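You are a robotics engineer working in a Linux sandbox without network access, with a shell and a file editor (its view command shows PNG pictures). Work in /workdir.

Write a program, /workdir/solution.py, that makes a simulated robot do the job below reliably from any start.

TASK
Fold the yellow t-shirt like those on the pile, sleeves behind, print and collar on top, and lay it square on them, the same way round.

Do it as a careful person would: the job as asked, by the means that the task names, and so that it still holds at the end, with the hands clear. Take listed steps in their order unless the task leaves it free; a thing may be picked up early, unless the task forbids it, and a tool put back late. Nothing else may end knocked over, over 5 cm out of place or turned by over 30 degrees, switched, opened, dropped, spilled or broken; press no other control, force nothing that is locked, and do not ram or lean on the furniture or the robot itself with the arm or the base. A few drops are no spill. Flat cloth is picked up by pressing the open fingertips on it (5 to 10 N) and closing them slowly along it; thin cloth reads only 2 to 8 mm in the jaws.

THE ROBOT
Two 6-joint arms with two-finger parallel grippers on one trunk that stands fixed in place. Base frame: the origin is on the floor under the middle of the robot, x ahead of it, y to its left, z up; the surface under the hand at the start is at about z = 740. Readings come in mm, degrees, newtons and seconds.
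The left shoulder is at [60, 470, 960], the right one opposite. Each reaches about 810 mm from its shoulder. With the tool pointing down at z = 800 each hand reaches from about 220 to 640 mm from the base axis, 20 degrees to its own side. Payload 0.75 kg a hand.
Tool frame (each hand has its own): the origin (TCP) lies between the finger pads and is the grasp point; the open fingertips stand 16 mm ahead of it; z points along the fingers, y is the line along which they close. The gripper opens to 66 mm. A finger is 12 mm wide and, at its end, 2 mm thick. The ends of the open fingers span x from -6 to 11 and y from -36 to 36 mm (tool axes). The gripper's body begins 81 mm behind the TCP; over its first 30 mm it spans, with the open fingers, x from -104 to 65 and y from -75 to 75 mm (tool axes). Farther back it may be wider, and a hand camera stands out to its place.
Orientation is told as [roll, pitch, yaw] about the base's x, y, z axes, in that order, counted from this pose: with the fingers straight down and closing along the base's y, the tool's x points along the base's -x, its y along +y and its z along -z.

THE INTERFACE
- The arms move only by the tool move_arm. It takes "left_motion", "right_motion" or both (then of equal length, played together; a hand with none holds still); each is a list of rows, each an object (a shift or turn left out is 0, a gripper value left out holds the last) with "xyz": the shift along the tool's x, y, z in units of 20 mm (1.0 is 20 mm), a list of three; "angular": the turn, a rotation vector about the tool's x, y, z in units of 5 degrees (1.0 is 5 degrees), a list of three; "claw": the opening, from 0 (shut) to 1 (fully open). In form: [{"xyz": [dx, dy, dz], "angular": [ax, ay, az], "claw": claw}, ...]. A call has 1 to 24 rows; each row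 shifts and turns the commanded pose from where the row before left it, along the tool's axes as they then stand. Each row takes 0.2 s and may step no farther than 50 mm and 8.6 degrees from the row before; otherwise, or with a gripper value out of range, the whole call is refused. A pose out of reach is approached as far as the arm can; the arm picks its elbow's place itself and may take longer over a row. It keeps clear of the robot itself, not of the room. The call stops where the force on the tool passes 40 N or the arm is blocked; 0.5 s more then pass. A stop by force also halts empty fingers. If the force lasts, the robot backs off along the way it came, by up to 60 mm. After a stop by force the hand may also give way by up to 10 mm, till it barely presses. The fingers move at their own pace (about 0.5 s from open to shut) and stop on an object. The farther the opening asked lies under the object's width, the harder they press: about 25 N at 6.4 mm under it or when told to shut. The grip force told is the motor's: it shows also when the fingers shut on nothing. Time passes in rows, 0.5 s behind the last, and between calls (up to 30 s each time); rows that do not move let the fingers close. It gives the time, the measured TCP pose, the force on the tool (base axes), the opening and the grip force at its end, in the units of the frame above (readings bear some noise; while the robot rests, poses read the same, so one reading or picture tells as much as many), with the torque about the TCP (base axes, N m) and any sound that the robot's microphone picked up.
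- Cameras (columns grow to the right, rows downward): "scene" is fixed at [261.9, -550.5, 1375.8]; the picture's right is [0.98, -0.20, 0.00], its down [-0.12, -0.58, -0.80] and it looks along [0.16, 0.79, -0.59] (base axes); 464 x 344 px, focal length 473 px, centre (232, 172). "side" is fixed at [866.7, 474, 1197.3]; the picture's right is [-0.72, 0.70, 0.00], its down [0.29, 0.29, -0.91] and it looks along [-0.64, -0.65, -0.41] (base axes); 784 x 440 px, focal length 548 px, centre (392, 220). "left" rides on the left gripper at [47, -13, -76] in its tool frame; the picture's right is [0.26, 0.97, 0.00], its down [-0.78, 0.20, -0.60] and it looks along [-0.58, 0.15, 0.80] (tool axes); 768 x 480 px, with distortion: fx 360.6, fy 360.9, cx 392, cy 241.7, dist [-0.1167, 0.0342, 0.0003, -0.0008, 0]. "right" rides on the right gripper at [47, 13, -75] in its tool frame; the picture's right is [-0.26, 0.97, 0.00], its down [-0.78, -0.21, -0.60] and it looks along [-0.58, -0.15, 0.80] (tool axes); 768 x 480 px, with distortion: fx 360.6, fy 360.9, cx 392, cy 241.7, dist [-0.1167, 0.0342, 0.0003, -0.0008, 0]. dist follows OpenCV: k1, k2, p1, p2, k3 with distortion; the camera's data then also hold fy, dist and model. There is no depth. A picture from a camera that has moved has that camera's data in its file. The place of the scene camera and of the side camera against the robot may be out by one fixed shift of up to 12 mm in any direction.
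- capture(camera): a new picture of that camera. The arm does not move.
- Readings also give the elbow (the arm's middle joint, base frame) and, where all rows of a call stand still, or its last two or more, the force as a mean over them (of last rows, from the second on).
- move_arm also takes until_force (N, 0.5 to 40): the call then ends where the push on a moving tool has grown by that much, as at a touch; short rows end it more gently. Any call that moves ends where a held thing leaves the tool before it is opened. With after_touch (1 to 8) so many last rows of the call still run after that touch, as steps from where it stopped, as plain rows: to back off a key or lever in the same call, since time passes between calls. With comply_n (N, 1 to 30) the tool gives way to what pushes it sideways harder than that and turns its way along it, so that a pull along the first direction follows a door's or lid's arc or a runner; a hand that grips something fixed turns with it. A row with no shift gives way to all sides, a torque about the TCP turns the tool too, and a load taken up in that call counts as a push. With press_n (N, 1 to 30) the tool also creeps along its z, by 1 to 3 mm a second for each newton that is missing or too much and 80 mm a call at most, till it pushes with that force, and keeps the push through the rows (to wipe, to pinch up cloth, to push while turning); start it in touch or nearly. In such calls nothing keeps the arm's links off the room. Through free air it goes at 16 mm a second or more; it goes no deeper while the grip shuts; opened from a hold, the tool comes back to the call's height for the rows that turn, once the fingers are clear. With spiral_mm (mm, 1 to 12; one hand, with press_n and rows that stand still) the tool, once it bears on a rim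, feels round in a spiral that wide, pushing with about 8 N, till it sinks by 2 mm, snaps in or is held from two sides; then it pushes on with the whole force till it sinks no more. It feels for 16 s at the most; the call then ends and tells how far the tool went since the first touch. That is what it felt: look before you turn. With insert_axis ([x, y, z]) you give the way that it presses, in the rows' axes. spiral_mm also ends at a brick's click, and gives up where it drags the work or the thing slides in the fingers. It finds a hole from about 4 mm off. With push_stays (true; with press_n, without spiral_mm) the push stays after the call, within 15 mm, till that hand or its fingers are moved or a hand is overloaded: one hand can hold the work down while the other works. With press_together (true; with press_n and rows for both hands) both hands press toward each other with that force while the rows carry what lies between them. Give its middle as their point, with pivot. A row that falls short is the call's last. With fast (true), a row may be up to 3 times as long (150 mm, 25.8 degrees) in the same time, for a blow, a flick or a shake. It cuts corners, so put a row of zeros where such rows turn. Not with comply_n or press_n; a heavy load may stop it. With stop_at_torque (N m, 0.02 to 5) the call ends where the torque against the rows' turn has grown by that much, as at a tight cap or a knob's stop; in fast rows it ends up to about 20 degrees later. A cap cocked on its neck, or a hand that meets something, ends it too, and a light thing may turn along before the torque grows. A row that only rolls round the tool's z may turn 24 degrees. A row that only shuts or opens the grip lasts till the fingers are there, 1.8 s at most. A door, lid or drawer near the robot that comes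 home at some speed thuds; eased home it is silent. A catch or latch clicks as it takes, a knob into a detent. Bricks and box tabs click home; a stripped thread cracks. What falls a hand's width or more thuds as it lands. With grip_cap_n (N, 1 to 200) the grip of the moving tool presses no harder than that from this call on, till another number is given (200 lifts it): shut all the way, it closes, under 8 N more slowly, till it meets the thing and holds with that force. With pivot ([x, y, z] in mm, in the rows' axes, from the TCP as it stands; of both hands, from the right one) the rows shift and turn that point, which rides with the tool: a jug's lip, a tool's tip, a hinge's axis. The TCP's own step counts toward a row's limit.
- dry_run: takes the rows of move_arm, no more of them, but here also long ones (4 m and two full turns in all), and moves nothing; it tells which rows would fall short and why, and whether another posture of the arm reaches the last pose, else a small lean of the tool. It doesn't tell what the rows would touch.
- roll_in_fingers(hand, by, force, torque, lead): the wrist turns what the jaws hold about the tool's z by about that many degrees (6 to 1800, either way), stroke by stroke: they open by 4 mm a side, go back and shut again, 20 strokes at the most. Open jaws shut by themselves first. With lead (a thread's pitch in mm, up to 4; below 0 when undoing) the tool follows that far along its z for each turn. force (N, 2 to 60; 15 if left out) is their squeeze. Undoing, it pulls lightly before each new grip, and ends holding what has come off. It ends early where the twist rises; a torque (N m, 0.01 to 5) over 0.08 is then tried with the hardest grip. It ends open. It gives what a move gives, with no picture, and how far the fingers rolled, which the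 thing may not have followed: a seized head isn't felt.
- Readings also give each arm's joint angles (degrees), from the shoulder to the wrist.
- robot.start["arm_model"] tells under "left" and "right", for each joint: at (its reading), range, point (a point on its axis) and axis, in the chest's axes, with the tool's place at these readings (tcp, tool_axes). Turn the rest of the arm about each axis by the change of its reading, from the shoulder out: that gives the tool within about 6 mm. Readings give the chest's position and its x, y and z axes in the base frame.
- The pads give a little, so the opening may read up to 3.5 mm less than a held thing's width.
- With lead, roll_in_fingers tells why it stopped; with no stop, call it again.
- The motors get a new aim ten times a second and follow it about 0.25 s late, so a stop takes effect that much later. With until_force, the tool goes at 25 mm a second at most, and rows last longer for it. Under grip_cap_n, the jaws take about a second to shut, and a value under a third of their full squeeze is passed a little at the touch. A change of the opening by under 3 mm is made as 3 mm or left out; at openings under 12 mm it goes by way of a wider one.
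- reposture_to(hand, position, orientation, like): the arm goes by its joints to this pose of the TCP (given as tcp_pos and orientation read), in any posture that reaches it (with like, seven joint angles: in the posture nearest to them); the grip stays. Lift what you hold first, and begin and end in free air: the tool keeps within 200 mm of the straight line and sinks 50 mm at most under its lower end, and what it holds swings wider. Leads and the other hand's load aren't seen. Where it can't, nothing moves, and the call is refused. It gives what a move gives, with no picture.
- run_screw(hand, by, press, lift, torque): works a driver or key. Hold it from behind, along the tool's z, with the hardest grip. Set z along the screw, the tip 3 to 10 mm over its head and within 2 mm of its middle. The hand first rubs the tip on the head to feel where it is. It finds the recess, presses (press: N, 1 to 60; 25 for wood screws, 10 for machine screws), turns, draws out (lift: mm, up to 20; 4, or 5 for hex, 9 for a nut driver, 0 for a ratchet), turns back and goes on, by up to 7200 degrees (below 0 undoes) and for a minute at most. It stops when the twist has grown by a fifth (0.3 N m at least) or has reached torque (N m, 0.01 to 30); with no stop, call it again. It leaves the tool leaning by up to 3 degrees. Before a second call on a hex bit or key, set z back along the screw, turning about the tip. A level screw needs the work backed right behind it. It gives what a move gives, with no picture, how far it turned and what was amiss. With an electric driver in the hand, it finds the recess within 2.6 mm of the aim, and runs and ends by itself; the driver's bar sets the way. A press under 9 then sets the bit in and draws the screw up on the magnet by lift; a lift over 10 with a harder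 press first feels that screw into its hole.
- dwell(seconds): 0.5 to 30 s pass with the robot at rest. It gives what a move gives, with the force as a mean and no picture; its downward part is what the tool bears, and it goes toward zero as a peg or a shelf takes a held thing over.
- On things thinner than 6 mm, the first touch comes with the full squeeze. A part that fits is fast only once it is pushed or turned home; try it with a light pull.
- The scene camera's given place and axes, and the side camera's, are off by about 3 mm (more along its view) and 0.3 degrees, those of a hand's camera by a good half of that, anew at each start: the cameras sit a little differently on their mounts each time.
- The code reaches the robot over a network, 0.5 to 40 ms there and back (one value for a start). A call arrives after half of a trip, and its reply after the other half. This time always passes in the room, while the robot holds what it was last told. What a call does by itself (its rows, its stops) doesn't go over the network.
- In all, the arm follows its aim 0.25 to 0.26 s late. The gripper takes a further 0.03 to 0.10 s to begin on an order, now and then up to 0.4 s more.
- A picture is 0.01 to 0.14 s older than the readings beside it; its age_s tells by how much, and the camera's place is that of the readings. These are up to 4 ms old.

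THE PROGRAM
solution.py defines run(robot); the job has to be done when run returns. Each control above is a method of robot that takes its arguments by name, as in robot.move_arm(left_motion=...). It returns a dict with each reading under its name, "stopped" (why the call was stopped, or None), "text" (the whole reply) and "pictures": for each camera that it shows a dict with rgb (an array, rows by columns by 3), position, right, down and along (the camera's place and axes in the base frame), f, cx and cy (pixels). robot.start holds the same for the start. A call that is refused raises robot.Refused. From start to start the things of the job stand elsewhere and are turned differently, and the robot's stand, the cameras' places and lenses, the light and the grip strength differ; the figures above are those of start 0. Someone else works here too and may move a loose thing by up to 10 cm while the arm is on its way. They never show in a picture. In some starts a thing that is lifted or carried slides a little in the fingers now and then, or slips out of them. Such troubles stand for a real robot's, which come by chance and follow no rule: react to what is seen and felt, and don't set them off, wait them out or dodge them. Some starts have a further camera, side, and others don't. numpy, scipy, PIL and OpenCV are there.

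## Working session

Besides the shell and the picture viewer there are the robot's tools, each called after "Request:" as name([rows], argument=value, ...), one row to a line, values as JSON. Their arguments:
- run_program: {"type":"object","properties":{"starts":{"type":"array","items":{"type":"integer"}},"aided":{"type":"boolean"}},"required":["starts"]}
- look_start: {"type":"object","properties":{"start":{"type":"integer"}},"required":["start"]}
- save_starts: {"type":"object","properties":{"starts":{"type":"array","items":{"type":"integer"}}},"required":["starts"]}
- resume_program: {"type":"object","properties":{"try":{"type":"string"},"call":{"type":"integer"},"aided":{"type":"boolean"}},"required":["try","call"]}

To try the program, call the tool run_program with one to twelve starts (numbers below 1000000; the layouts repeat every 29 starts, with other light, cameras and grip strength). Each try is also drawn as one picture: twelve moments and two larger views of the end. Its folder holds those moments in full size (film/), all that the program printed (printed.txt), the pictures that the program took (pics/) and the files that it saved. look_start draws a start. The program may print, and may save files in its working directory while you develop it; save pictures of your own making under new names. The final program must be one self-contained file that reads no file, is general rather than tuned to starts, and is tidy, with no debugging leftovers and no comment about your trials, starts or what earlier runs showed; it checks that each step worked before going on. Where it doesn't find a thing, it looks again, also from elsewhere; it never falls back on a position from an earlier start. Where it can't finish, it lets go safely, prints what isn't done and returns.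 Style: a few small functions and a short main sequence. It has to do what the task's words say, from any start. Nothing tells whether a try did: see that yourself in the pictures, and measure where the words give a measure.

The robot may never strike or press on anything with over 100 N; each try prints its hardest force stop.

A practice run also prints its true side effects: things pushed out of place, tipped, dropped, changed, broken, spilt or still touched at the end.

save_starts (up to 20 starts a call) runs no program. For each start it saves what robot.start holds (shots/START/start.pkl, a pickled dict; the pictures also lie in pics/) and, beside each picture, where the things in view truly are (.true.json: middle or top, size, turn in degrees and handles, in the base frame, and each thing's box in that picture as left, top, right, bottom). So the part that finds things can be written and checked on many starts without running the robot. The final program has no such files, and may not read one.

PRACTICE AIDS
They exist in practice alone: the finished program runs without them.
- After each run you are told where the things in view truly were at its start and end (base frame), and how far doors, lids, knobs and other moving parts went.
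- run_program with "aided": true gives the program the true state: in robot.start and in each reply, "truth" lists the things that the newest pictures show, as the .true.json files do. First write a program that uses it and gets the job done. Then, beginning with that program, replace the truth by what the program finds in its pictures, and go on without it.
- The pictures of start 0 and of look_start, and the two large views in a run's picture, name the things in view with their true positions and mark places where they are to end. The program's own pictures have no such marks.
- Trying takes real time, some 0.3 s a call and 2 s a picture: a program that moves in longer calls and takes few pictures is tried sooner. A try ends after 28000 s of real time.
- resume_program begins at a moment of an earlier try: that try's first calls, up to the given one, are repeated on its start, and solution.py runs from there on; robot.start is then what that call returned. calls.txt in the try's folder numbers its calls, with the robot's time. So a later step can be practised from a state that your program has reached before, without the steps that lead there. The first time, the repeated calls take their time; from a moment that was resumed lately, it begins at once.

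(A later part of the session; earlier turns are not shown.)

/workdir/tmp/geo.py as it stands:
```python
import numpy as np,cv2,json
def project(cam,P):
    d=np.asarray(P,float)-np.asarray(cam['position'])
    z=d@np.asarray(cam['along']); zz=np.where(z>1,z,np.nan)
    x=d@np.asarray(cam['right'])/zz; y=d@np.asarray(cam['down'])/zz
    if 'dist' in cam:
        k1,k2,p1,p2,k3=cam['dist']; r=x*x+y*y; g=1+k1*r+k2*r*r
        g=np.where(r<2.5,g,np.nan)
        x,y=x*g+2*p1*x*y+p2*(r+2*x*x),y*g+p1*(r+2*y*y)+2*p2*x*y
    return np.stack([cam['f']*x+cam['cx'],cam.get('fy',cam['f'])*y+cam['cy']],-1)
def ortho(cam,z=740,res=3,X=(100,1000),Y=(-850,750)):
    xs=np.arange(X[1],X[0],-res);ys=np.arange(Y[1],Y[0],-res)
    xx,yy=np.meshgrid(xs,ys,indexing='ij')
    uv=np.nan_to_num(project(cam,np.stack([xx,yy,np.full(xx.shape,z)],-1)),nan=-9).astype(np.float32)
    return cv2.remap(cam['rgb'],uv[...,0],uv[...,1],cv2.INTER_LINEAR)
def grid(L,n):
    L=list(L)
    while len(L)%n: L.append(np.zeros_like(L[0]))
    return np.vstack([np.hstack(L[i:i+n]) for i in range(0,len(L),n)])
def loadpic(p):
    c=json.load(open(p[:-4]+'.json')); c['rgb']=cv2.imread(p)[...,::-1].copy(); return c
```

View /workdir/tmp/a.png

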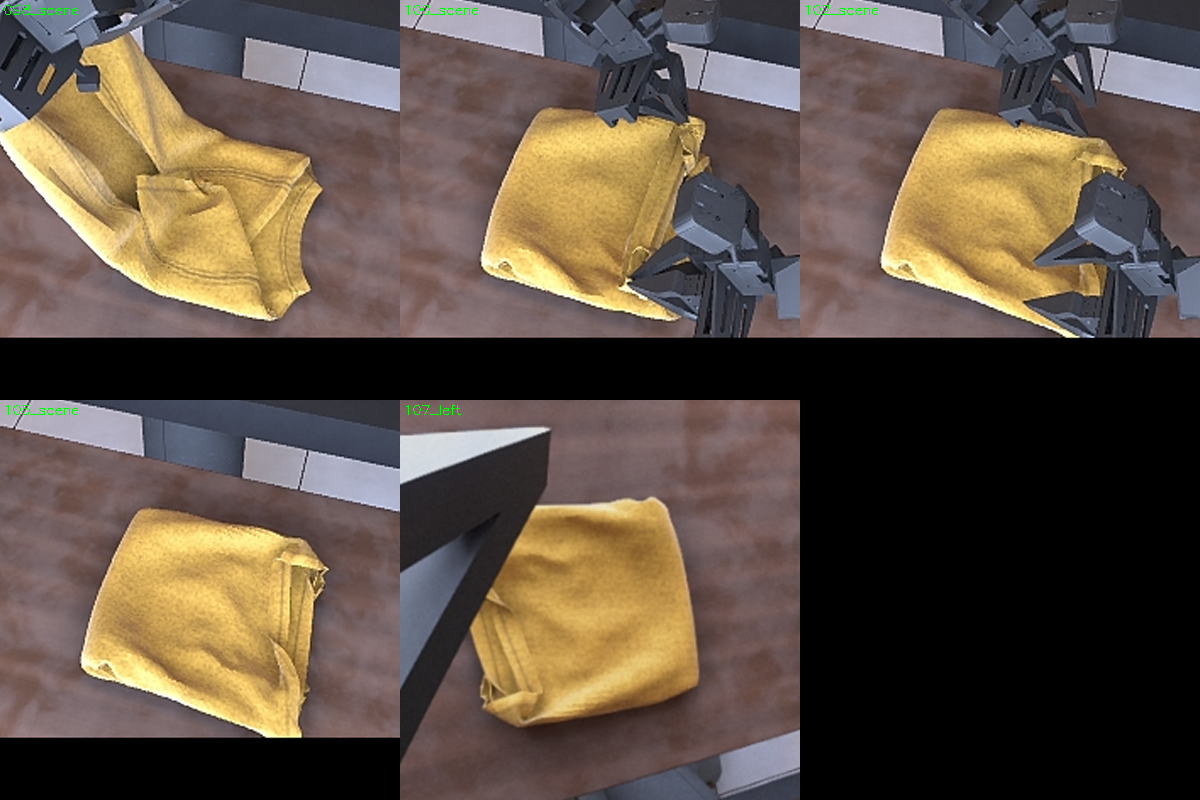

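```bash
cd /workdir; grep capture runs/025*/log.txt | tail -1 | cut -c1-330; cat > tmp/lay.py <<'E'
import json,glob,numpy as np
for s in range(29):
    T={}
    for f in glob.glob(f'shots/{s}/pics/*.true.json'):
        for t in json.load(open(f))['things']:
            T['heap' if 'own_corners' in t else ('top' if t['centre'][2]>760 else 'low')]=t
    h=T.get('heap'); p=T.get('top'); l=T.get('low'); o=f'{s:2d}'
    if h: d=np.array(h['own_corners'][2][:2])-h['centre'][:2]; o+=f" heap {h['centre'][:2]} S {d} {np.degrees(np.arctan2(d[1],d[0])):.0f}"
    if p:
        a=np.radians(p['yaw']+90); e=np.array([np.cos(a),np.sin(a)]); n=np.array([-e[1],e[0]]); c=np.array(p['centre'][:2])
        o+=f" pile {c} th {p['yaw']+90:.0f} size {p['size']} near-left {(c-122*e+107*n).round()} far-left {(c+122*e+107*n).round()} stage {(c+275*n).round()}"
        if l: o+=f" low {np.array(l['centre'][:2])-c} {l['yaw']-p['yaw']}"
    print(o)
E
python3 tmp/lay.py; ls runs/009_start24/pics/*.png | xargs -n1 basename | tr '\n' ' '
```

```text
[capture] ('scene', 'side', 'left', 'right') {'centre': [420.0, 119.0, 753.0], 'corners': [[310.0, 17.0, 751.0], [513.0, 22.0, 759.0], [528.0, 246.0, 752.0], [317.0, 222.0, 743.0]], 'top_z': 794.0, 'own_corners': [[514.0, 245.0, 742.0], [372.0, 236.0, 761.0], [479.0, 145.0, 752.0], [389.0, 116.0, 759.0]], 'lies_open': 0.28, 'nec
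 0 heap [474.0, 209.0] S [  -5. -106.] -93
 1 heap [458.0, 349.0] S [-38. -99.] -111 pile [ 492. -262.] th 32 size [215.0, 244.0, 21.0] near-left [ 332. -236.] far-left [ 539. -107.] stage [346. -29.] low [5. 9.] -3.0
 2 heap [356.0, 196.0] S [ -25. -103.] -104
 3 heap [432.0, 243.0] S [ -29. -102.] -106 pile [ 426. -431.] th 22 size [215.0, 244.0, 21.0] near-left [ 273. -377.] far-left [ 499. -286.] stage [ 323. -176.] low [ 8. 11.] -3.0
 4 heap [354.0, 169.0] S [-52. -92.] -119 pile [ 437. -351.] th -7 size [215.0, 244.0, 21.0] near-left [ 329. -230.] far-left [ 571. -260.] stage [471. -78.] low [ 9. -4.] -3.0
 5 heap [359.0, 240.0] S [-51. -93.] -119 pile [ 460. -322.] th 11 size [215.0, 244.0, 21.0] near-left [ 320. -240.] far-left [ 559. -194.] stage [408. -52.] low [11. 12.] -3.0
 6 heap [409.0, 224.0] S [ -28. -102.] -105 pile [ 537. -403.] th 16 size [215.0, 244.0, 21.0] near-left [ 390. -334.] far-left [ 625. -267.] stage [ 461. -139.]
 7 heap [391.0, 174.0] S [-38. -99.] -111 pile [ 431. -416.] th -12 size [215.0, 244.0, 21.0] near-left [ 334. -286.] far-left [ 573. -337.] stage [ 488. -147.] low [ 9. -3.] -3.0
 8 heap [380.0, 260.0] S [ -26. -103.] -104 pile [ 411. -285.] th 2 size [215.0, 244.0, 21.0] near-left [ 285. -182.] far-left [ 529. -174.] stage [401. -10.] low [9. 5.] -2.0
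 9 heap [440.0, 193.0] S [-55. -90.] -121 pile [ 513. -432.] th -20 size [215.0, 244.0, 21.0] near-left [ 435. -290.] far-left [ 664. -373.] stage [ 607. -174.] low [10.  2.] -3.0
10 heap [444.0, 265.0] S [-43. -96.] -114 pile [ 405. -290.] th -8 size [215.0, 244.0, 21.0] near-left [ 299. -167.] far-left [ 541. -201.] stage [443. -18.] low [10. -5.] -3.0
11 heap [463.0, 129.0] S [-60. -88.] -124 pile [ 473. -420.] th -14 size [215.0, 244.0, 21.0] near-left [ 381. -287.] far-left [ 617. -346.] stage [ 540. -153.] low [10. -1.] -3.0
12 heap [345.0, 160.0] S [  -9. -106.] -95 pile [ 402. -358.] th -9 size [215.0, 244.0, 21.0] near-left [ 298. -233.] far-left [ 539. -271.] stage [445. -86.] low [ 9. -5.] -3.0
13 heap [409.0, 281.0] S [   4. -105.] -88 pile [ 409. -280.] th -19 size [215.0, 244.0, 21.0] near-left [ 328. -139.] far-left [ 559. -219.] stage [499. -20.] low [10.  1.] -3.0
14 heap [389.0, 265.0] S [-59. -88.] -124 pile [ 397. -355.] th -5 size [215.0, 244.0, 21.0] near-left [ 285. -238.] far-left [ 528. -259.] stage [421. -81.] low [ 9. -2.] -2.0
15 heap [422.0, 261.0] S [-52. -92.] -119 pile [ 519. -358.] th 2 size [215.0, 244.0, 21.0] near-left [ 393. -255.] far-left [ 637. -247.] stage [509. -83.] low [9. 5.] -3.0
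16 heap [349.0, 348.0] S [ -37. -100.] -110 pile [ 408. -287.] th 17 size [215.0, 244.0, 21.0] near-left [ 260. -220.] far-left [ 493. -149.] stage [328. -24.] low [ 9. 13.] -2.0
17 heap [371.0, 198.0] S [ -15. -104.] -98
18 heap [478.0, 199.0] S [-43. -96.] -114 pile [ 463. -450.] th -27 size [215.0, 244.0, 21.0] near-left [ 403. -299.] far-left [ 620. -410.] stage [ 588. -205.] low [10.  4.] -3.0
19 heap [471.0, 334.0] S [ -20. -104.] -101 pile [ 583. -320.] th 12 size [215.0, 244.0, 21.0] near-left [ 441. -241.] far-left [ 680. -190.] stage [526. -51.] low [11. 13.] -3.0
20 heap [376.0, 212.0] S [ -33. -100.] -108 pile [ 385. -280.] th 12 size [215.0, 244.0, 21.0] near-left [ 243. -201.] far-left [ 482. -150.] stage [328. -11.] low [11. 13.] -3.0
21 heap [461.0, 219.0] S [-72. -79.] -132 pile [ 441. -382.] th -13 size [215.0, 244.0, 21.0] near-left [ 346. -250.] far-left [ 584. -305.] stage [ 503. -114.] low [10. -3.] -2.0
22 heap [419.0, 172.0] S [ -16. -105.] -99 pile [ 416. -482.] th 30 size [215.0, 244.0, 21.0] near-left [ 257. -450.] far-left [ 468. -328.] stage [ 278. -244.] low [6. 8.] -2.0
23 heap [435.0, 185.0] S [-54. -91.] -121
24 heap [466.0, 291.0] S [ -18. -104.] -100 pile [ 432. -327.] th 15 size [215.0, 244.0, 21.0] near-left [ 286. -255.] far-left [ 522. -192.] stage [361. -61.] low [10. 13.] -2.0
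25 heap [323.0, 320.0] S [-42. -97.] -113 pile [ 390. -218.] th -7 size [215.0, 244.0, 21.0] near-left [282. -97.] far-left [ 524. -127.] stage [424.  55.] low [ 9. -3.] -3.0
26 heap [385.0, 163.0] S [-65. -83.] -128 pile [ 409. -447.] th 20 size [215.0, 244.0, 21.0] near-left [ 258. -388.] far-left [ 487. -305.] stage [ 315. -189.] low [ 9. 12.] -2.0
27 heap [439.0, 126.0] S [-51. -93.] -119 pile [ 439. -492.] th 20 size [215.0, 244.0, 21.0] near-left [ 288. -433.] far-left [ 517. -350.] stage [ 345. -234.] low [ 9. 12.] -3.0
28 heap [499.0, 162.0] S [   4. -106.] -88 pile [ 549. -396.] th 25 size [215.0, 244.0, 21.0] near-left [ 393. -351.] far-left [ 614. -247.] stage [ 433. -147.] low [7. 8.] -3.0
000_left.png 000_right.png 000_scene.png 000_side.png 002_left.png 003_right.png 011_scene.png 012_side.png 015_scene.png 016_side.png 017_right.png 024_scene.png 025_side.png 031_scene.png 032_side.png 033_left.png 040_scene.png 041_side.png 043_scene.png 044_side.png 048_scene.png 049_side.png 050_left.png 051_right.png 059_scene.png 060_side.png 062_scene.png 063_side.png 067_scene.png 068_side.png 069_left.png 070_right.png 076_scene.png 077_side.png 081_scene.png 082_side.png 083_left.png 084_right.png 091_scene.png 092_side.png 094_scene.png 095_side.png 100_scene.png 101_side.png 102_left.png 103_right.png 110_scene.png 111_side.png 113_scene.png 114_side.png 116_scene.png 117_side.png 121_scene.png 122_side.png 123_right.png 
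```

```bash
cd /workdir; cat > tmp/s3.py <<'E'
import sys,glob,json; sys.path.insert(0,'/workdir/tmp')
from geo import *
L=[]
for s in [24,11,14,6,28,10,18,21]:
    F=sorted(glob.glob(f'runs/009_start{s}/pics/*left.png'))
    h=[t for f in glob.glob(f'shots/{s}/pics/*.true.json') for t in json.load(open(f))['things'] if 'own_corners' in t][0]
    c=h['centre']
    im=ortho(loadpic(F[1]),z=746,res=1,X=(c[0]-180,c[0]+180),Y=(c[1]-180,c[1]+180)).copy()
    p=h['own_corners'][2]; cv2.circle(im,(int(c[1]+180-p[1]),int(c[0]+180-p[0])),3,(0,255,0),-1)
    L.append(im)
cv2.imwrite('tmp/a.png',grid(L,4)[...,::-1])
E
python3 tmp/s3.py
```

```text
(no output)
```

View /workdir/tmp/a.png

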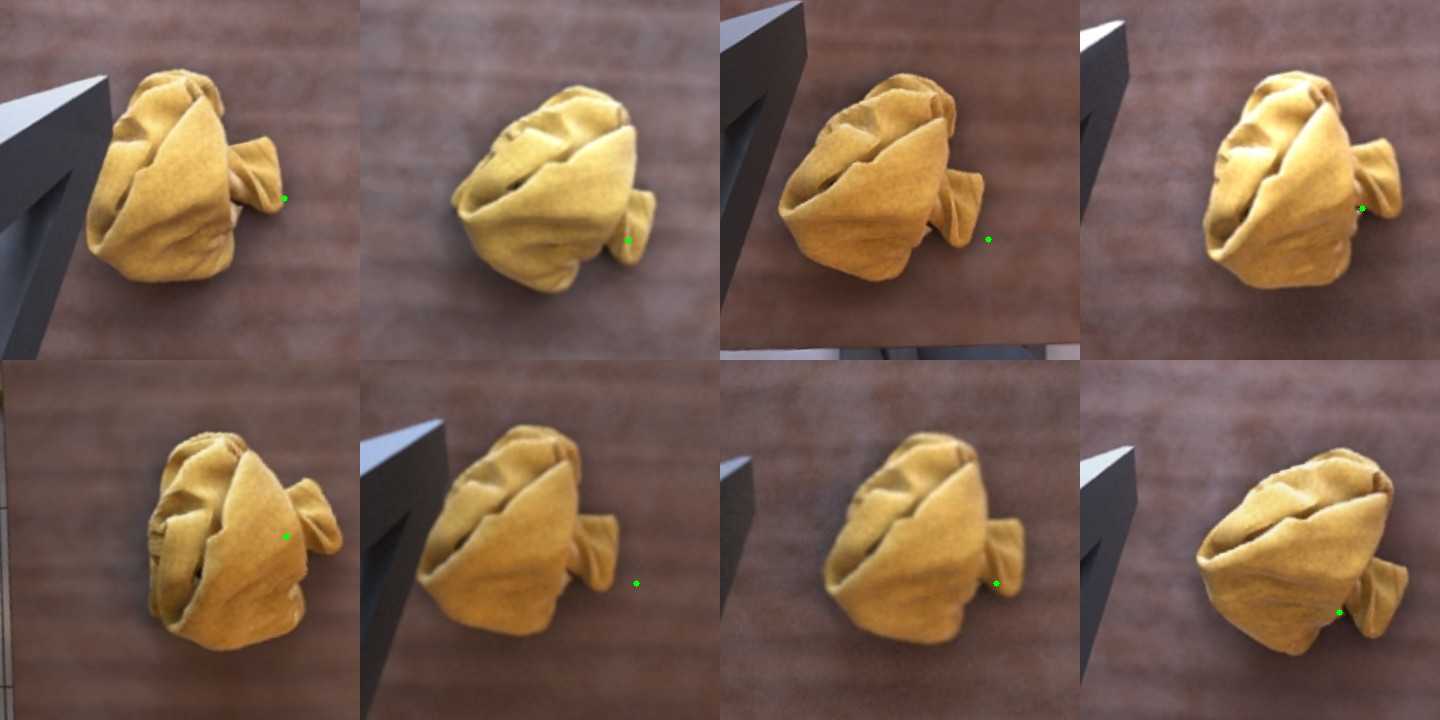

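```bash
cd /workdir; ls dev tmp; cat dev/b2.py
```

```text
dev:
b2.py
base.py
e1.py
e2.py
e3.py
e4.py
e5.py
e6.py
e7.py
e7lib.py
e8.py
see.py

tmp:
a.png
b.png
ba.py
c1.py
fake.py
geo.py
h.py
l
lay.py
lg.sh
log.txt
m.py
m2.py
m3.py
m4.py
m5.py
o.png
p.py
p2.py
pp.py
s2.py
s3.py
sc.png
sd.png
sheet.py
st.py
tb.py
z.py
import time
import cv2
import numpy as np
from scipy.spatial.transform import Rotation as Rot

DOWN = np.diag([-1.0, 1.0, -1.0])
HANDS = ("left", "right")
TABLE = 740.0
SHOULDER = {"left": np.array([60., 470, 960]), "right": np.array([60., -470, 960])}
LOG = open("log.txt", "w")
np.set_printoptions(suppress=True, precision=1, linewidth=200)
def log(*a):
    print(*a, file=LOG, flush=True)

def vec(*a):
    return np.array(a, float)

def unit(v):
    return v / (np.linalg.norm(v) + 1e-9)

def bearing(v):
    return np.degrees(np.arctan2(v[1], v[0]))

def heading(a):
    return vec(np.cos(np.radians(a)), np.sin(np.radians(a)))

def wrap(a, period=360):
    return (a + period / 2) % period - period / 2

def rotation(pose):
    lean = Rot.from_rotvec([pose[4], -pose[3], 0], degrees=True)
    return (lean * Rot.from_euler("z", pose[5], degrees=True)).as_matrix() @ DOWN

def slack(hand, p, lean):
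    """how far inside the arm's range the tool is at p, for each of these leans"""
    lean = np.radians(np.atleast_2d(lean))
    tilt = np.linalg.norm(lean, axis=1)
    z = np.c_[lean * np.sinc(tilt / np.pi)[:, None], -np.cos(tilt)]
    d = p - 200 * z - SHOULDER[hand]
    r, span = np.hypot(d[:, 0], d[:, 1]), np.linalg.norm(d, axis=1)
    phi, bend = np.arctan2(r, d[:, 2]), np.arccos(np.minimum(span / 606, 1))
    fore = np.c_[d[:, :2] * (np.sin(phi + bend) / r)[:, None], np.cos(phi + bend)]
    wrist = np.degrees(np.arccos(np.clip((fore * z).sum(1), -1, 1)))
    return np.min([595 - span, 2 * (78.8 - np.degrees(phi - bend)), 2 * (120 - wrist)], axis=0)

def outward(hand, p):
    return bearing(np.asarray(p)[:2] - SHOULDER[hand][:2])

def aim(hand, p, yaw=None, lean=(0, 0)):
    return np.r_[p, lean, outward(hand, p) if yaw is None else yaw]

def reachable(hand, pose):
    """the pose, leaning away from the shoulder as far as the arm needs"""
    leans = np.linspace(pose[3:5], 110 * heading(outward(hand, pose)), 220)
    s = slack(hand, pose[:3], leans)
    return np.r_[pose[:3], leans[np.minimum(s, 0).argmax()], pose[5]]

def level(hand, p, close):
    """a pose at p with level fingertips that close as nearly as possible along the given bearing"""
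    az = outward(hand, p)
    bias = -25 if hand == 'left' else 25
    rel = wrap(close + 90 - az - bias, 180) + bias
    for cut in range(0, 120, 5):
        yaw = az + np.sign(rel) * max(abs(rel) - cut, 0)
        for tilt in range(0, 47, 2):
            pose = np.r_[p, tilt * heading(yaw), yaw]
            if slack(hand, p, pose[3:5])[0] >= 0:
                return pose
    log("UNREACHABLE level", hand, p)
    return np.r_[p, 46 * heading(az), az]

def up(pose, dz):
    return pose + vec(0, 0, dz, 0, 0, 0)

class Bot:
    def __init__(s, robot):
        s.r = robot
        s.last = robot.start
        s.cmd = {h: s.read(h) for h in HANDS}
        s.sent = dict(s.cmd)
        s.truth = s.pile = None
    def read(s, h):
        p = vec(*s.last[h + "_tcp_pos"])
        R = Rot.from_euler("xyz", s.last[h + "_orientation"], degrees=True).as_matrix() @ DOWN
        lean = unit(R[:2, 2]) * np.degrees(np.arccos(np.clip(-R[2, 2], -1, 1)))
        rest = rotation(np.r_[p, lean, 0]).T @ R
        az = outward(h, p)
        return np.r_[p, lean, az + wrap(-bearing(rest[:, 0]) - az)]
    def go(s, left=None, right=None, step=48, turn=8, claw=None, **kw):
        T = {h: [s.cmd[h], *np.atleast_2d(t)] for h, t in zip(HANDS, (left, right)) if t is not None}
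        rows = {h: [] for h in T}
        for i in range(1, max(map(len, T.values()))):
            legs = {h: (t[min(i, len(t)) - 1], t[min(i, len(t) - 1)]) for h, t in T.items()}
            st = step[i - 1] if isinstance(step, list) else step
            P = {h: np.array([reachable(h, p) for p in np.linspace(a, b, 13)]) for h, (a, b) in legs.items()}
            for h in T: P[h][0] = s.sent[h]; s.sent[h] = P[h][-1]
            cost = np.max([np.maximum(np.linalg.norm(d[:, :3], axis=1) / st, [np.degrees(Rot.from_matrix(rotation(p).T @ rotation(q)).magnitude()) / turn for p, q in zip(P[h], P[h][1:])]) for h in T for d in [np.diff(P[h], axis=0)]], axis=0)
            t = np.r_[0, np.cumsum(cost + 1e-6)]
            for h in T:
                Q = np.array([np.interp(np.linspace(0, t[-1], int(t[-1]) + 2), t, col) for col in P[h].T]).T
                for p, q in zip(Q, Q[1:]):
                    R = rotation(p)
                    row = {"xyz": list(R.T @ (q - p)[:3] / 20), "angular": list(Rot.from_matrix(R.T @ rotation(q)).as_rotvec(degrees=True) / 5)}
                    if claw is not None: row["claw"] = claw[h] if isinstance(claw, dict) else claw
                    rows[h].append(row)
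        for h in T: s.cmd[h] = T[h][-1].copy()
        n = len(next(iter(rows.values())))
        for i in range(0, n, 24):
            s.call("move_arm", **{h + "_motion": rows[h][i:i + 24] for h in T}, **kw)
            if s.last["stopped"] or "out of reach" in s.last["text"]:
                for h in T: s.cmd[h] = s.sent[h] = s.read(h)
                return False
        return True
    def swift(s, **kw):
        return s.go(step=90, turn=22, fast=True, **kw)
    def grip(s, hands, claw, **kw):
        s.call("move_arm", **{h + "_motion": [{"claw": claw}] for h in hands}, **kw)
    def call(s, name, **kw):
        t = time.time()
        s.last = L = getattr(s.r, name)(**kw)
        log(f"[{name} real {time.time()-t:.1f} t={L['t']}] stop={L['stopped']}", [l for l in L['text'].split('\n') if ':' not in l[:32] and 'joints allow' not in l])
        for h in HANDS:
            if h + "_motion" in kw:
                log("   ", h, len(kw[h + "_motion"]), "cmd", s.sent[h].round(), "err", (s.read(h) - s.sent[h]).round(), "F", L[h + "_force"], "w", L[h + "_gripper_width"], L[h + "_gripper_force"])
        return L
    def snap(s, *cams):
        out = []
        for c in cams:
            if c not in s.r.start["pictures"] and c == "side" and not s.side: continue
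            r = s.r.capture(camera=c)
            out.append(r["pictures"][c])
            for t in r.get("truth") or []:
                if "own_corners" in t: s.truth = t
                elif "size" in t and t["centre"][2] > 760: s.pile = t
            if not any('own_corners' in t for t in r.get('truth') or []): log('no truth in', c)
        if s.truth: log("[capture]", cams, {k: v for k, v in s.truth.items() if k not in ("name", "box")})
        return out
    side = False

def pinch(b, spots, opening=40, top=TABLE, lift=40):
    """spots: hand -> (place of the inner fingertip, bearing towards the other one)"""
    P = {}
    for h, (q, out) in spots.items():
        pose = level(h, np.r_[q + heading(out) * opening / 2, top + 16], out)
        c = heading(pose[5] + 90)
        k = c @ heading(out)
        mid = q + (c * np.sign(k) if abs(k) > .3 else 0) * opening / 2
        R = rotation(pose)
        pose[:2] = mid - 16 * R[:2, 2]
        pose[2] = top - min((R @ [x, 0, 16])[2] for x in (-6, 11))
        P[h] = pose
        log("pinch", h, q, out, "close", wrap(pose[5] + 90 - out, 180))
    b.swift(**{h: up(p, 90) for h, p in P.items()}, claw=opening / 66)
    b.go(**{h: [up(p, 30), up(p, -6)] for h, p in P.items()}, step=[30, 18])
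    b.grip(P, 0, grip_cap_n=25)
    if lift: b.go(**{h: up(p, lift) for h, p in P.items()}, step=25)
    return P

def let_go(b, hands, opening=.4, back=35):
    b.grip(hands, opening)
    P = {h: b.sent[h] - np.r_[rotation(b.sent[h])[:, 2] * back, 0, 0, 0] for h in hands}
    b.go(**{h: [up(p, 5), up(p, 70)] for h, p in P.items()}, step=[20, 40])

def view(hand, x, y, z=1280):
    side = 1 if hand == "left" else -1
    az = outward(hand, (x, y))
    return aim(hand, vec(x, y, z), az - 160 * side, 36 * heading(az))
```

```bash
cd /workdir; cat dev/see.py; cat dev/e5.py
```

```text
# ---------------------------------------------------------------- seeing

RES, ORIGIN, SHAPE = 2.0, vec(120, -780), (410, 720)
GRID = ORIGIN + RES * np.stack(np.indices(SHAPE), -1)
FINGERS = ([(0, 120), (300, 108), (300, 180), (140, 480), (0, 480)],
           [(480, 200), (508, 165), (768, 285), (768, 480), (525, 480)])


def blur(image, sigma):
    return cv2.GaussianBlur(image.astype(np.float32), (0, 0), sigma)


def disc(radius):
    return cv2.getStructuringElement(cv2.MORPH_ELLIPSE, (2 * int(radius / RES) + 1,) * 2)


def morph(mask, kind, radius):
    return cv2.morphologyEx(mask.astype(np.uint8), kind, disc(radius)) > 0


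class View:
    """One picture, with a correction (turn in degrees, shift in mm) of its camera's pose."""

    def __init__(self, name, picture, turn=(0, 0, 0)):
        self.name, self.picture = name, picture
        self.prior = np.r_[turn, 0, 0, 0]
        self.fix = self.prior.copy()
        self.spread = vec(3, 3, 3, 6, 6, 6) if name in HANDS else vec(.3, .3, .3, 8, 8, 8)
        self.lens = np.array([[picture["f"], 0, picture["cx"]],
                              [0, picture.get("fy", picture["f"]), picture["cy"]], [0, 0, 1.]])
        self.dist = np.array(picture.get("dist", np.zeros(5)), float)
        free = np.ones(picture["rgb"].shape[:2], np.uint8)
        for finger in map(np.array, FINGERS if name in HANDS else ()):
            if name == "right":
                finger[:, 0] = np.where(finger[:, 0] < 768, 784 - finger[:, 0], 0)
            cv2.fillPoly(free, [finger], 0)
        self.layers = np.dstack([np.log(blur(picture["rgb"], .7) + 3), free]).astype(np.float32)

    def pose(self, fix=None):
        fix = self.fix if fix is None else fix
        axes = np.array([self.picture[k] for k in ("right", "down", "along")], float)
        return self.picture["position"] + fix[3:], cv2.Rodrigues(np.radians(fix[:3]))[0].T @ axes

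    def rays(self, xy, z=TABLE):
        position, axes = self.pose()
        return (np.concatenate([xy, np.full(xy.shape[:-1] + (1,), z)], -1) - position) @ axes.T

    def hits(self, rays, fix):
        position, axes = self.pose(fix)
        d = rays @ axes
        return position[:2] + d[:, :2] * (TABLE - position[2]) / d[:, 2:]

    def from_above(self, z=TABLE):
        """The logarithm of the colours on the grid at this height, and where they are seen."""
        rays = self.rays(GRID, z)
        u = rays[..., :2] / np.maximum(rays[..., 2:], 1)
        r = np.minimum((u ** 2).sum(-1, keepdims=True), 3)
        u = u * (1 + self.dist[0] * r + self.dist[1] * r * r) * self.lens.diagonal()[:2] + self.lens[:2, 2]
        top = cv2.remap(self.layers, np.clip(u, -9, 9999).astype(np.float32), None, cv2.INTER_LINEAR)
        steep = self.pose()[0][2] - z > .33 * np.linalg.norm(rays, axis=-1)
        return top[..., :3], (top[..., 3] > .99) & steep

    def classes(self, z=TABLE):
        """The colours, and the masks of cloth, of the table's wood and of all that is seen."""
        colour, seen = self.from_above(z)
        red, yellow = colour[..., 0] - colour[..., 1], colour[..., 1] - colour[..., 2]
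        lit = seen & (colour.mean(-1) > 3.2)
        wood = lit & (red > .08) & (yellow < .36) & (yellow < red)
        return colour, lit & (yellow > .48), wood, seen

    def grain(self):
        """The wood's grain from above, and where it shows."""
        colour, _, wood, _ = self.classes()
        mask = morph(wood, cv2.MORPH_ERODE, 6).astype(np.float32)
        mean = lambda image, sigma: blur(image * mask, sigma) / (blur(mask, sigma) + 1e-4)
        bands = [mean(c, 1.5) - mean(c, 7) for c in (colour[..., 0] - colour[..., 2], colour.mean(-1))]
        return np.dstack([b * mask / (np.sqrt(mean(b * b, 14)) + 1e-3) for b in bands]), mask


def grain_matches(a, b, reach, half=22):
    """Pairs of places at which two views show the same patch of grain."""
    cover = [cv2.blur(mask, (2 * half + 1,) * 2, borderType=cv2.BORDER_CONSTANT) for _, mask in (a, b)]
    pairs = []
    for i, j in np.argwhere(((cover[0] > .85) & (cover[1] > .6))[half:-half:18, half:-half:18]) * 18:
        i0, j0 = max(i - reach, 0), max(j - reach, 0)
        patch = a[0][i:i + 2 * half + 1, j:j + 2 * half + 1]
        score = cv2.matchTemplate(b[0][i0:i + 2 * half + reach + 1, j0:j + 2 * half + reach + 1], patch, cv2.TM_CCORR)
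        u, v = np.unravel_index(score.argmax(), score.shape)
        if score[u, v] > .42 * patch.size and 0 < u < score.shape[0] - 1 and 0 < v < score.shape[1] - 1:
            pairs.append([(i, j), (i0 + u, j0 + v)])
    return ORIGIN + RES * (np.reshape(pairs, (-1, 2, 2)) + half)


def register(views, known=(), passes=((40, 10), (12, 3), (5, 2))):
    """Correct the views' poses until they agree on the grain, with each other and with the known ones."""
    everyone = [*views, *known]
    for reach, tolerance in passes:
        for view in views:
            view.texture = view.grain()
        links = [(i, j, a.rays(m[:, 0]), b.rays(m[:, 1])) for i, a in enumerate(views)
                 for j, b in enumerate(everyone) if j > i
                 for m in [grain_matches(a.texture, b.texture, reach)] if len(m) >= 4]

        def misfit(x):
            fix = [*x.reshape(-1, 6), *(view.fix for view in known)]
            out = [(f - view.prior) / view.spread for f, view in zip(fix, views)]
            for i, j, a, b in links:
                gap = (everyone[i].hits(a, fix[i]) - everyone[j].hits(b, fix[j])) / tolerance
                size = (gap ** 2).sum(1, keepdims=True) + 1e-9
                out.append(.5 * (gap * np.sqrt(np.log1p(size) / size)).ravel())
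            return np.concatenate(out)

        best = least_squares(misfit, np.ravel([view.fix for view in views]), max_nfev=20).x
        for view, fix in zip(views, best.reshape(-1, 6)):
            view.fix = fix
    for view in views:
        view.texture = view.grain()

NECK, TIP, HEM = vec(20, 0), vec(108, 268), vec(475, 170)
FOLD = 111

class Frame:
    """u runs from the collar to the hem, v across"""
    def __init__(s, model, seen):
        m, w = (np.array([complex(*p[:2]) for p in P]) for P in (model, seen))
        s.k = np.vdot(m - m.mean(), w - w.mean()); s.k /= abs(s.k)
        s.o = w.mean() - s.k * m.mean()
        s.angle = np.degrees(np.angle(s.k))
        log("frame", np.round(s.o), round(s.angle), np.round((w - s.o) / s.k - m))
    def __call__(s, u, v):
        z = s.o + s.k * complex(u, v)
        return vec(z.real, z.imag)

def lay(b, L, R, drop, far, yaws, tilt=40, low=22):
    """the hands start at x = far and end at L and R"""
    ends = dict(left=L, right=R)
    rise = {h: aim(h, np.r_[b.cmd[h][:2], max(900, b.cmd[h][2])], b.cmd[h][5]) for h in HANDS}
    high = {h: aim(h, vec(x, ends[h][1], TABLE + drop + 45), y, (20, 0)) for h, x, y in zip(HANDS, far, yaws)}
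    mid = {h: aim(h, vec((rise[h][0] + high[h][0]) / 2 - 40, (rise[h][1] + high[h][1]) / 2, TABLE + drop + 20), y, (10, 0)) for h, y in zip(HANDS, yaws)}
    b.go(**{h: [rise[h], mid[h], high[h]] for h in HANDS})
    b.snap('scene', 'side')
    b.go(**{h: [up(high[h], -30), aim(h, np.r_[ends[h] + (60, 0), TABLE + 85], y, (tilt, 0)), aim(h, np.r_[ends[h], TABLE + low], y, (tilt, 0))] for h, y in zip(HANDS, yaws)})

def overview(b, right=True):
    b.swift(left=view('left', 450, 300), right=view('right', 430, -130, 1240) if right else None, claw=1)
    b.snap('scene', 'side', 'left', *(['right'] if right else []))

def run(robot):
    b = Bot(robot)
    b.side = 'side' in robot.start['pictures']
    th = [t for t in robot.start['truth'] if 'own_corners' in t][0]
    c = np.array(th['centre'])
    var = [478, 463, 440, 461, 432, 466, 391, 389, 444, 409, 359, 499].index(int(c[0]))
    log('variant', var)
    b.pile = max((t for t in robot.start['truth'] if 'size' in t), key=lambda t: t['centre'][2])
    OP = (40, 52, 30)[var % 3]; BITE = (20, 28, 16)[var % 3]
    see = lambda: b.snap('scene', 'side')
    own = lambda: np.array(b.truth['own_corners'])[:, :2]
    b.swift(left=view('left', 450, 330), right=view('right', 450, -440))
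    b.snap('left', 'right')
    yA = max(-200, b.pile['centre'][1] + 200)
    s = own()[2]; d = unit(c[:2] - s)
    pinch(b, {'left': (s + 15 * d + 26 * heading(bearing(d) + 90), bearing(d) - 90)}, 52)
    b.go(left=[aim('left', vec(400, 100, 1000)), aim('left', vec(400, 30, 1370), None, 70 * heading(-52))])
    see()
    o = np.array(b.truth['own_corners']); drop = o[0, 2] - TABLE
    b.go(left=[aim('left', vec(400, 70, 1370 - drop - 60), None, 60 * heading(-50)), aim('left', vec(400, 260, 1370 - drop - 170), None, 40 * heading(-32))])
    b.swift(right=aim('right', vec(340, -60, 980), 70))
    see(); b.snap('right')
    pinch(b, {'right': (own()[0] + (-20, 15), 0)}, 40)
    lay(b, vec(290, yA + 560), vec(290, yA), 300, (660, 660), (-90, 90), 20, 35)
    let_go(b, ['left'], 1)
    overview(b, False)
    # the shoulder
    F = Frame([NECK, TIP], [b.truth['neck'], own()[3]])
    P = pinch(b, {'left': (F(55, 110), F.angle + 90)}, OP)
    y = max(-130, yA)
    yl = P['left'][5] - F.angle - 90
    lay(b, vec(305, y + 418), vec(265, y), 400, (780, 690), (yl, 90), 20, 25)
    see()
    let_go(b, HANDS)
    overview(b)
    # the fold line
    o = own()
    F = Frame([NECK, TIP, HEM], [b.truth['neck'], o[2], o[1]])
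    P = pinch(b, {'left': (F(45, FOLD - OP / 2), F.angle + 90), 'right': (F(460, FOLD - OP / 2), F.angle + 90)}, OP)
    yaws = [P[h][5] - F.angle - 90 for h in HANDS]
    XN, YH = 300, -65
    lay(b, vec(XN + OP / 2, YH + 435), vec(XN + OP / 2, YH + 12), 365, (790, 690), yaws, 45)
    see()
    let_go(b, HANDS)
    overview(b)
    # the far flap
    o = own()
    F = Frame([NECK, TIP, HEM], [b.truth['neck'], o[3], o[0]])
    tip, hem = o[3] + heading(F.angle) * 15 - heading(F.angle + 90) * (BITE + 5), o[0] - heading(F.angle) * 15 - heading(F.angle + 90) * BITE
    P = pinch(b, {'left': (tip, F.angle + 90), 'right': (hem, F.angle + 90)}, OP, lift=0)
    n = heading(F.angle + 90)
    paths = {}
    for h, q in (('left', tip), ('right', hem)):
        r = (q - F(0, FOLD)) @ n
        paths[h] = [aim(h, np.r_[q - n * r * (1 - np.cos(a)), TABLE + 26 + .7 * r * np.sin(a)], P[h][5] + k * ((-90 if h == 'left' else 90) - P[h][5]), 45 * k * n) for k, a in ((k, k * np.pi) for k in (.2, .4, .6, .8, 1))]
    b.go(**paths)
    see()
    let_go(b, HANDS)
    overview(b)
    # the half fold
    a = heading(F.angle)
    if var % 4 < 3:
        P = pinch(b, {'left': (F(475 - BITE, 80), F.angle), 'right': (F(475 - BITE, -80), F.angle)}, OP)
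        side = dict(left=80, right=-80)
        def at(y, z): return {h: aim(h, np.r_[F(0, v)[0], y + (F(0, v) - F(0, 0))[1], TABLE + z], P[h][5]) for h, v in side.items()}
        W = [at(-50, 150), at(-50, 310)]
        b.go(**{h: [w[h] for w in W] for h in HANDS})
        see()
        yc = b.truth['neck'][1] + 20 - BITE
        W = [at(yc - 230, 230), at(yc - 130, 170), at(yc - 50, 90), at(yc, 35)]
        b.go(**{h: [w[h] for w in W] for h in HANDS})
        see()
        let_go(b, HANDS)
    else:
        P = pinch(b, {'left': (F(475 - BITE, 0), F.angle)}, OP)
        r = 237 - BITE
        b.go(left=[aim('left', np.r_[F(237 + r * np.cos(k * np.pi), 0), TABLE + 35 + .7 * r * np.sin(k * np.pi)], P['left'][5]) for k in (.2, .4, .6, .8, 1)])
        see()
        let_go(b, ['left'])
    overview(b)
    # the carry
    o = own(); neck = np.array(b.truth['neck'][:2])
    length = 240 + ((o[0] + o[1]) / 2 - neck + 20 * a) @ a / 2
    G = lambda u, v: neck + a * (u - 20) + n * v
    v = (-107, -107, 0, 107)[var // 3]
    corner = G(length, v); d = unit(G(length / 2, 0) - corner)
    deep = 40 if v else 28
    P = pinch(b, {'right': (corner + deep * d, bearing(-d))}, 60)
    pile = b.pile; pc = np.array(pile['centre'][:2]); pa = pile['yaw'] + 90
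    goal = pc - 122 * heading(pa) + v * heading(pa + 90); d2 = unit(pc - goal); span = 2 * np.linalg.norm(pc - goal) - deep
    end = goal + deep * d2
    yaw = P['right'][5] + bearing(d2) - bearing(d) + 180
    yaw = outward('right', end) + wrap(yaw - outward('right', end))
    b.go(right=[aim('right', np.r_[corner + d * 120, TABLE + 200], P['right'][5]), aim('right', np.r_[corner + d * 140, 781 + span + 60], P['right'][5])])
    see()
    b.go(right=aim('right', np.r_[end + d2 * (span + 25), 781 + span + 50], yaw))
    see()
    b.go(right=[aim('right', np.r_[end + d2 * (span + 20), 781 + span + 15], yaw), aim('right', np.r_[end + d2 * 50, 781 + 65], yaw, 30 * d2), aim('right', np.r_[end - 8 * d2, 781 + 24], yaw, 40 * d2)], step=35)
    see()
    let_go(b, ['right'], .5)
    b.swift(right=view('right', pc[0], pc[1] - 70, 1200), claw=1)
    see(); b.snap('right')
    print(b.last['t'], var)
```

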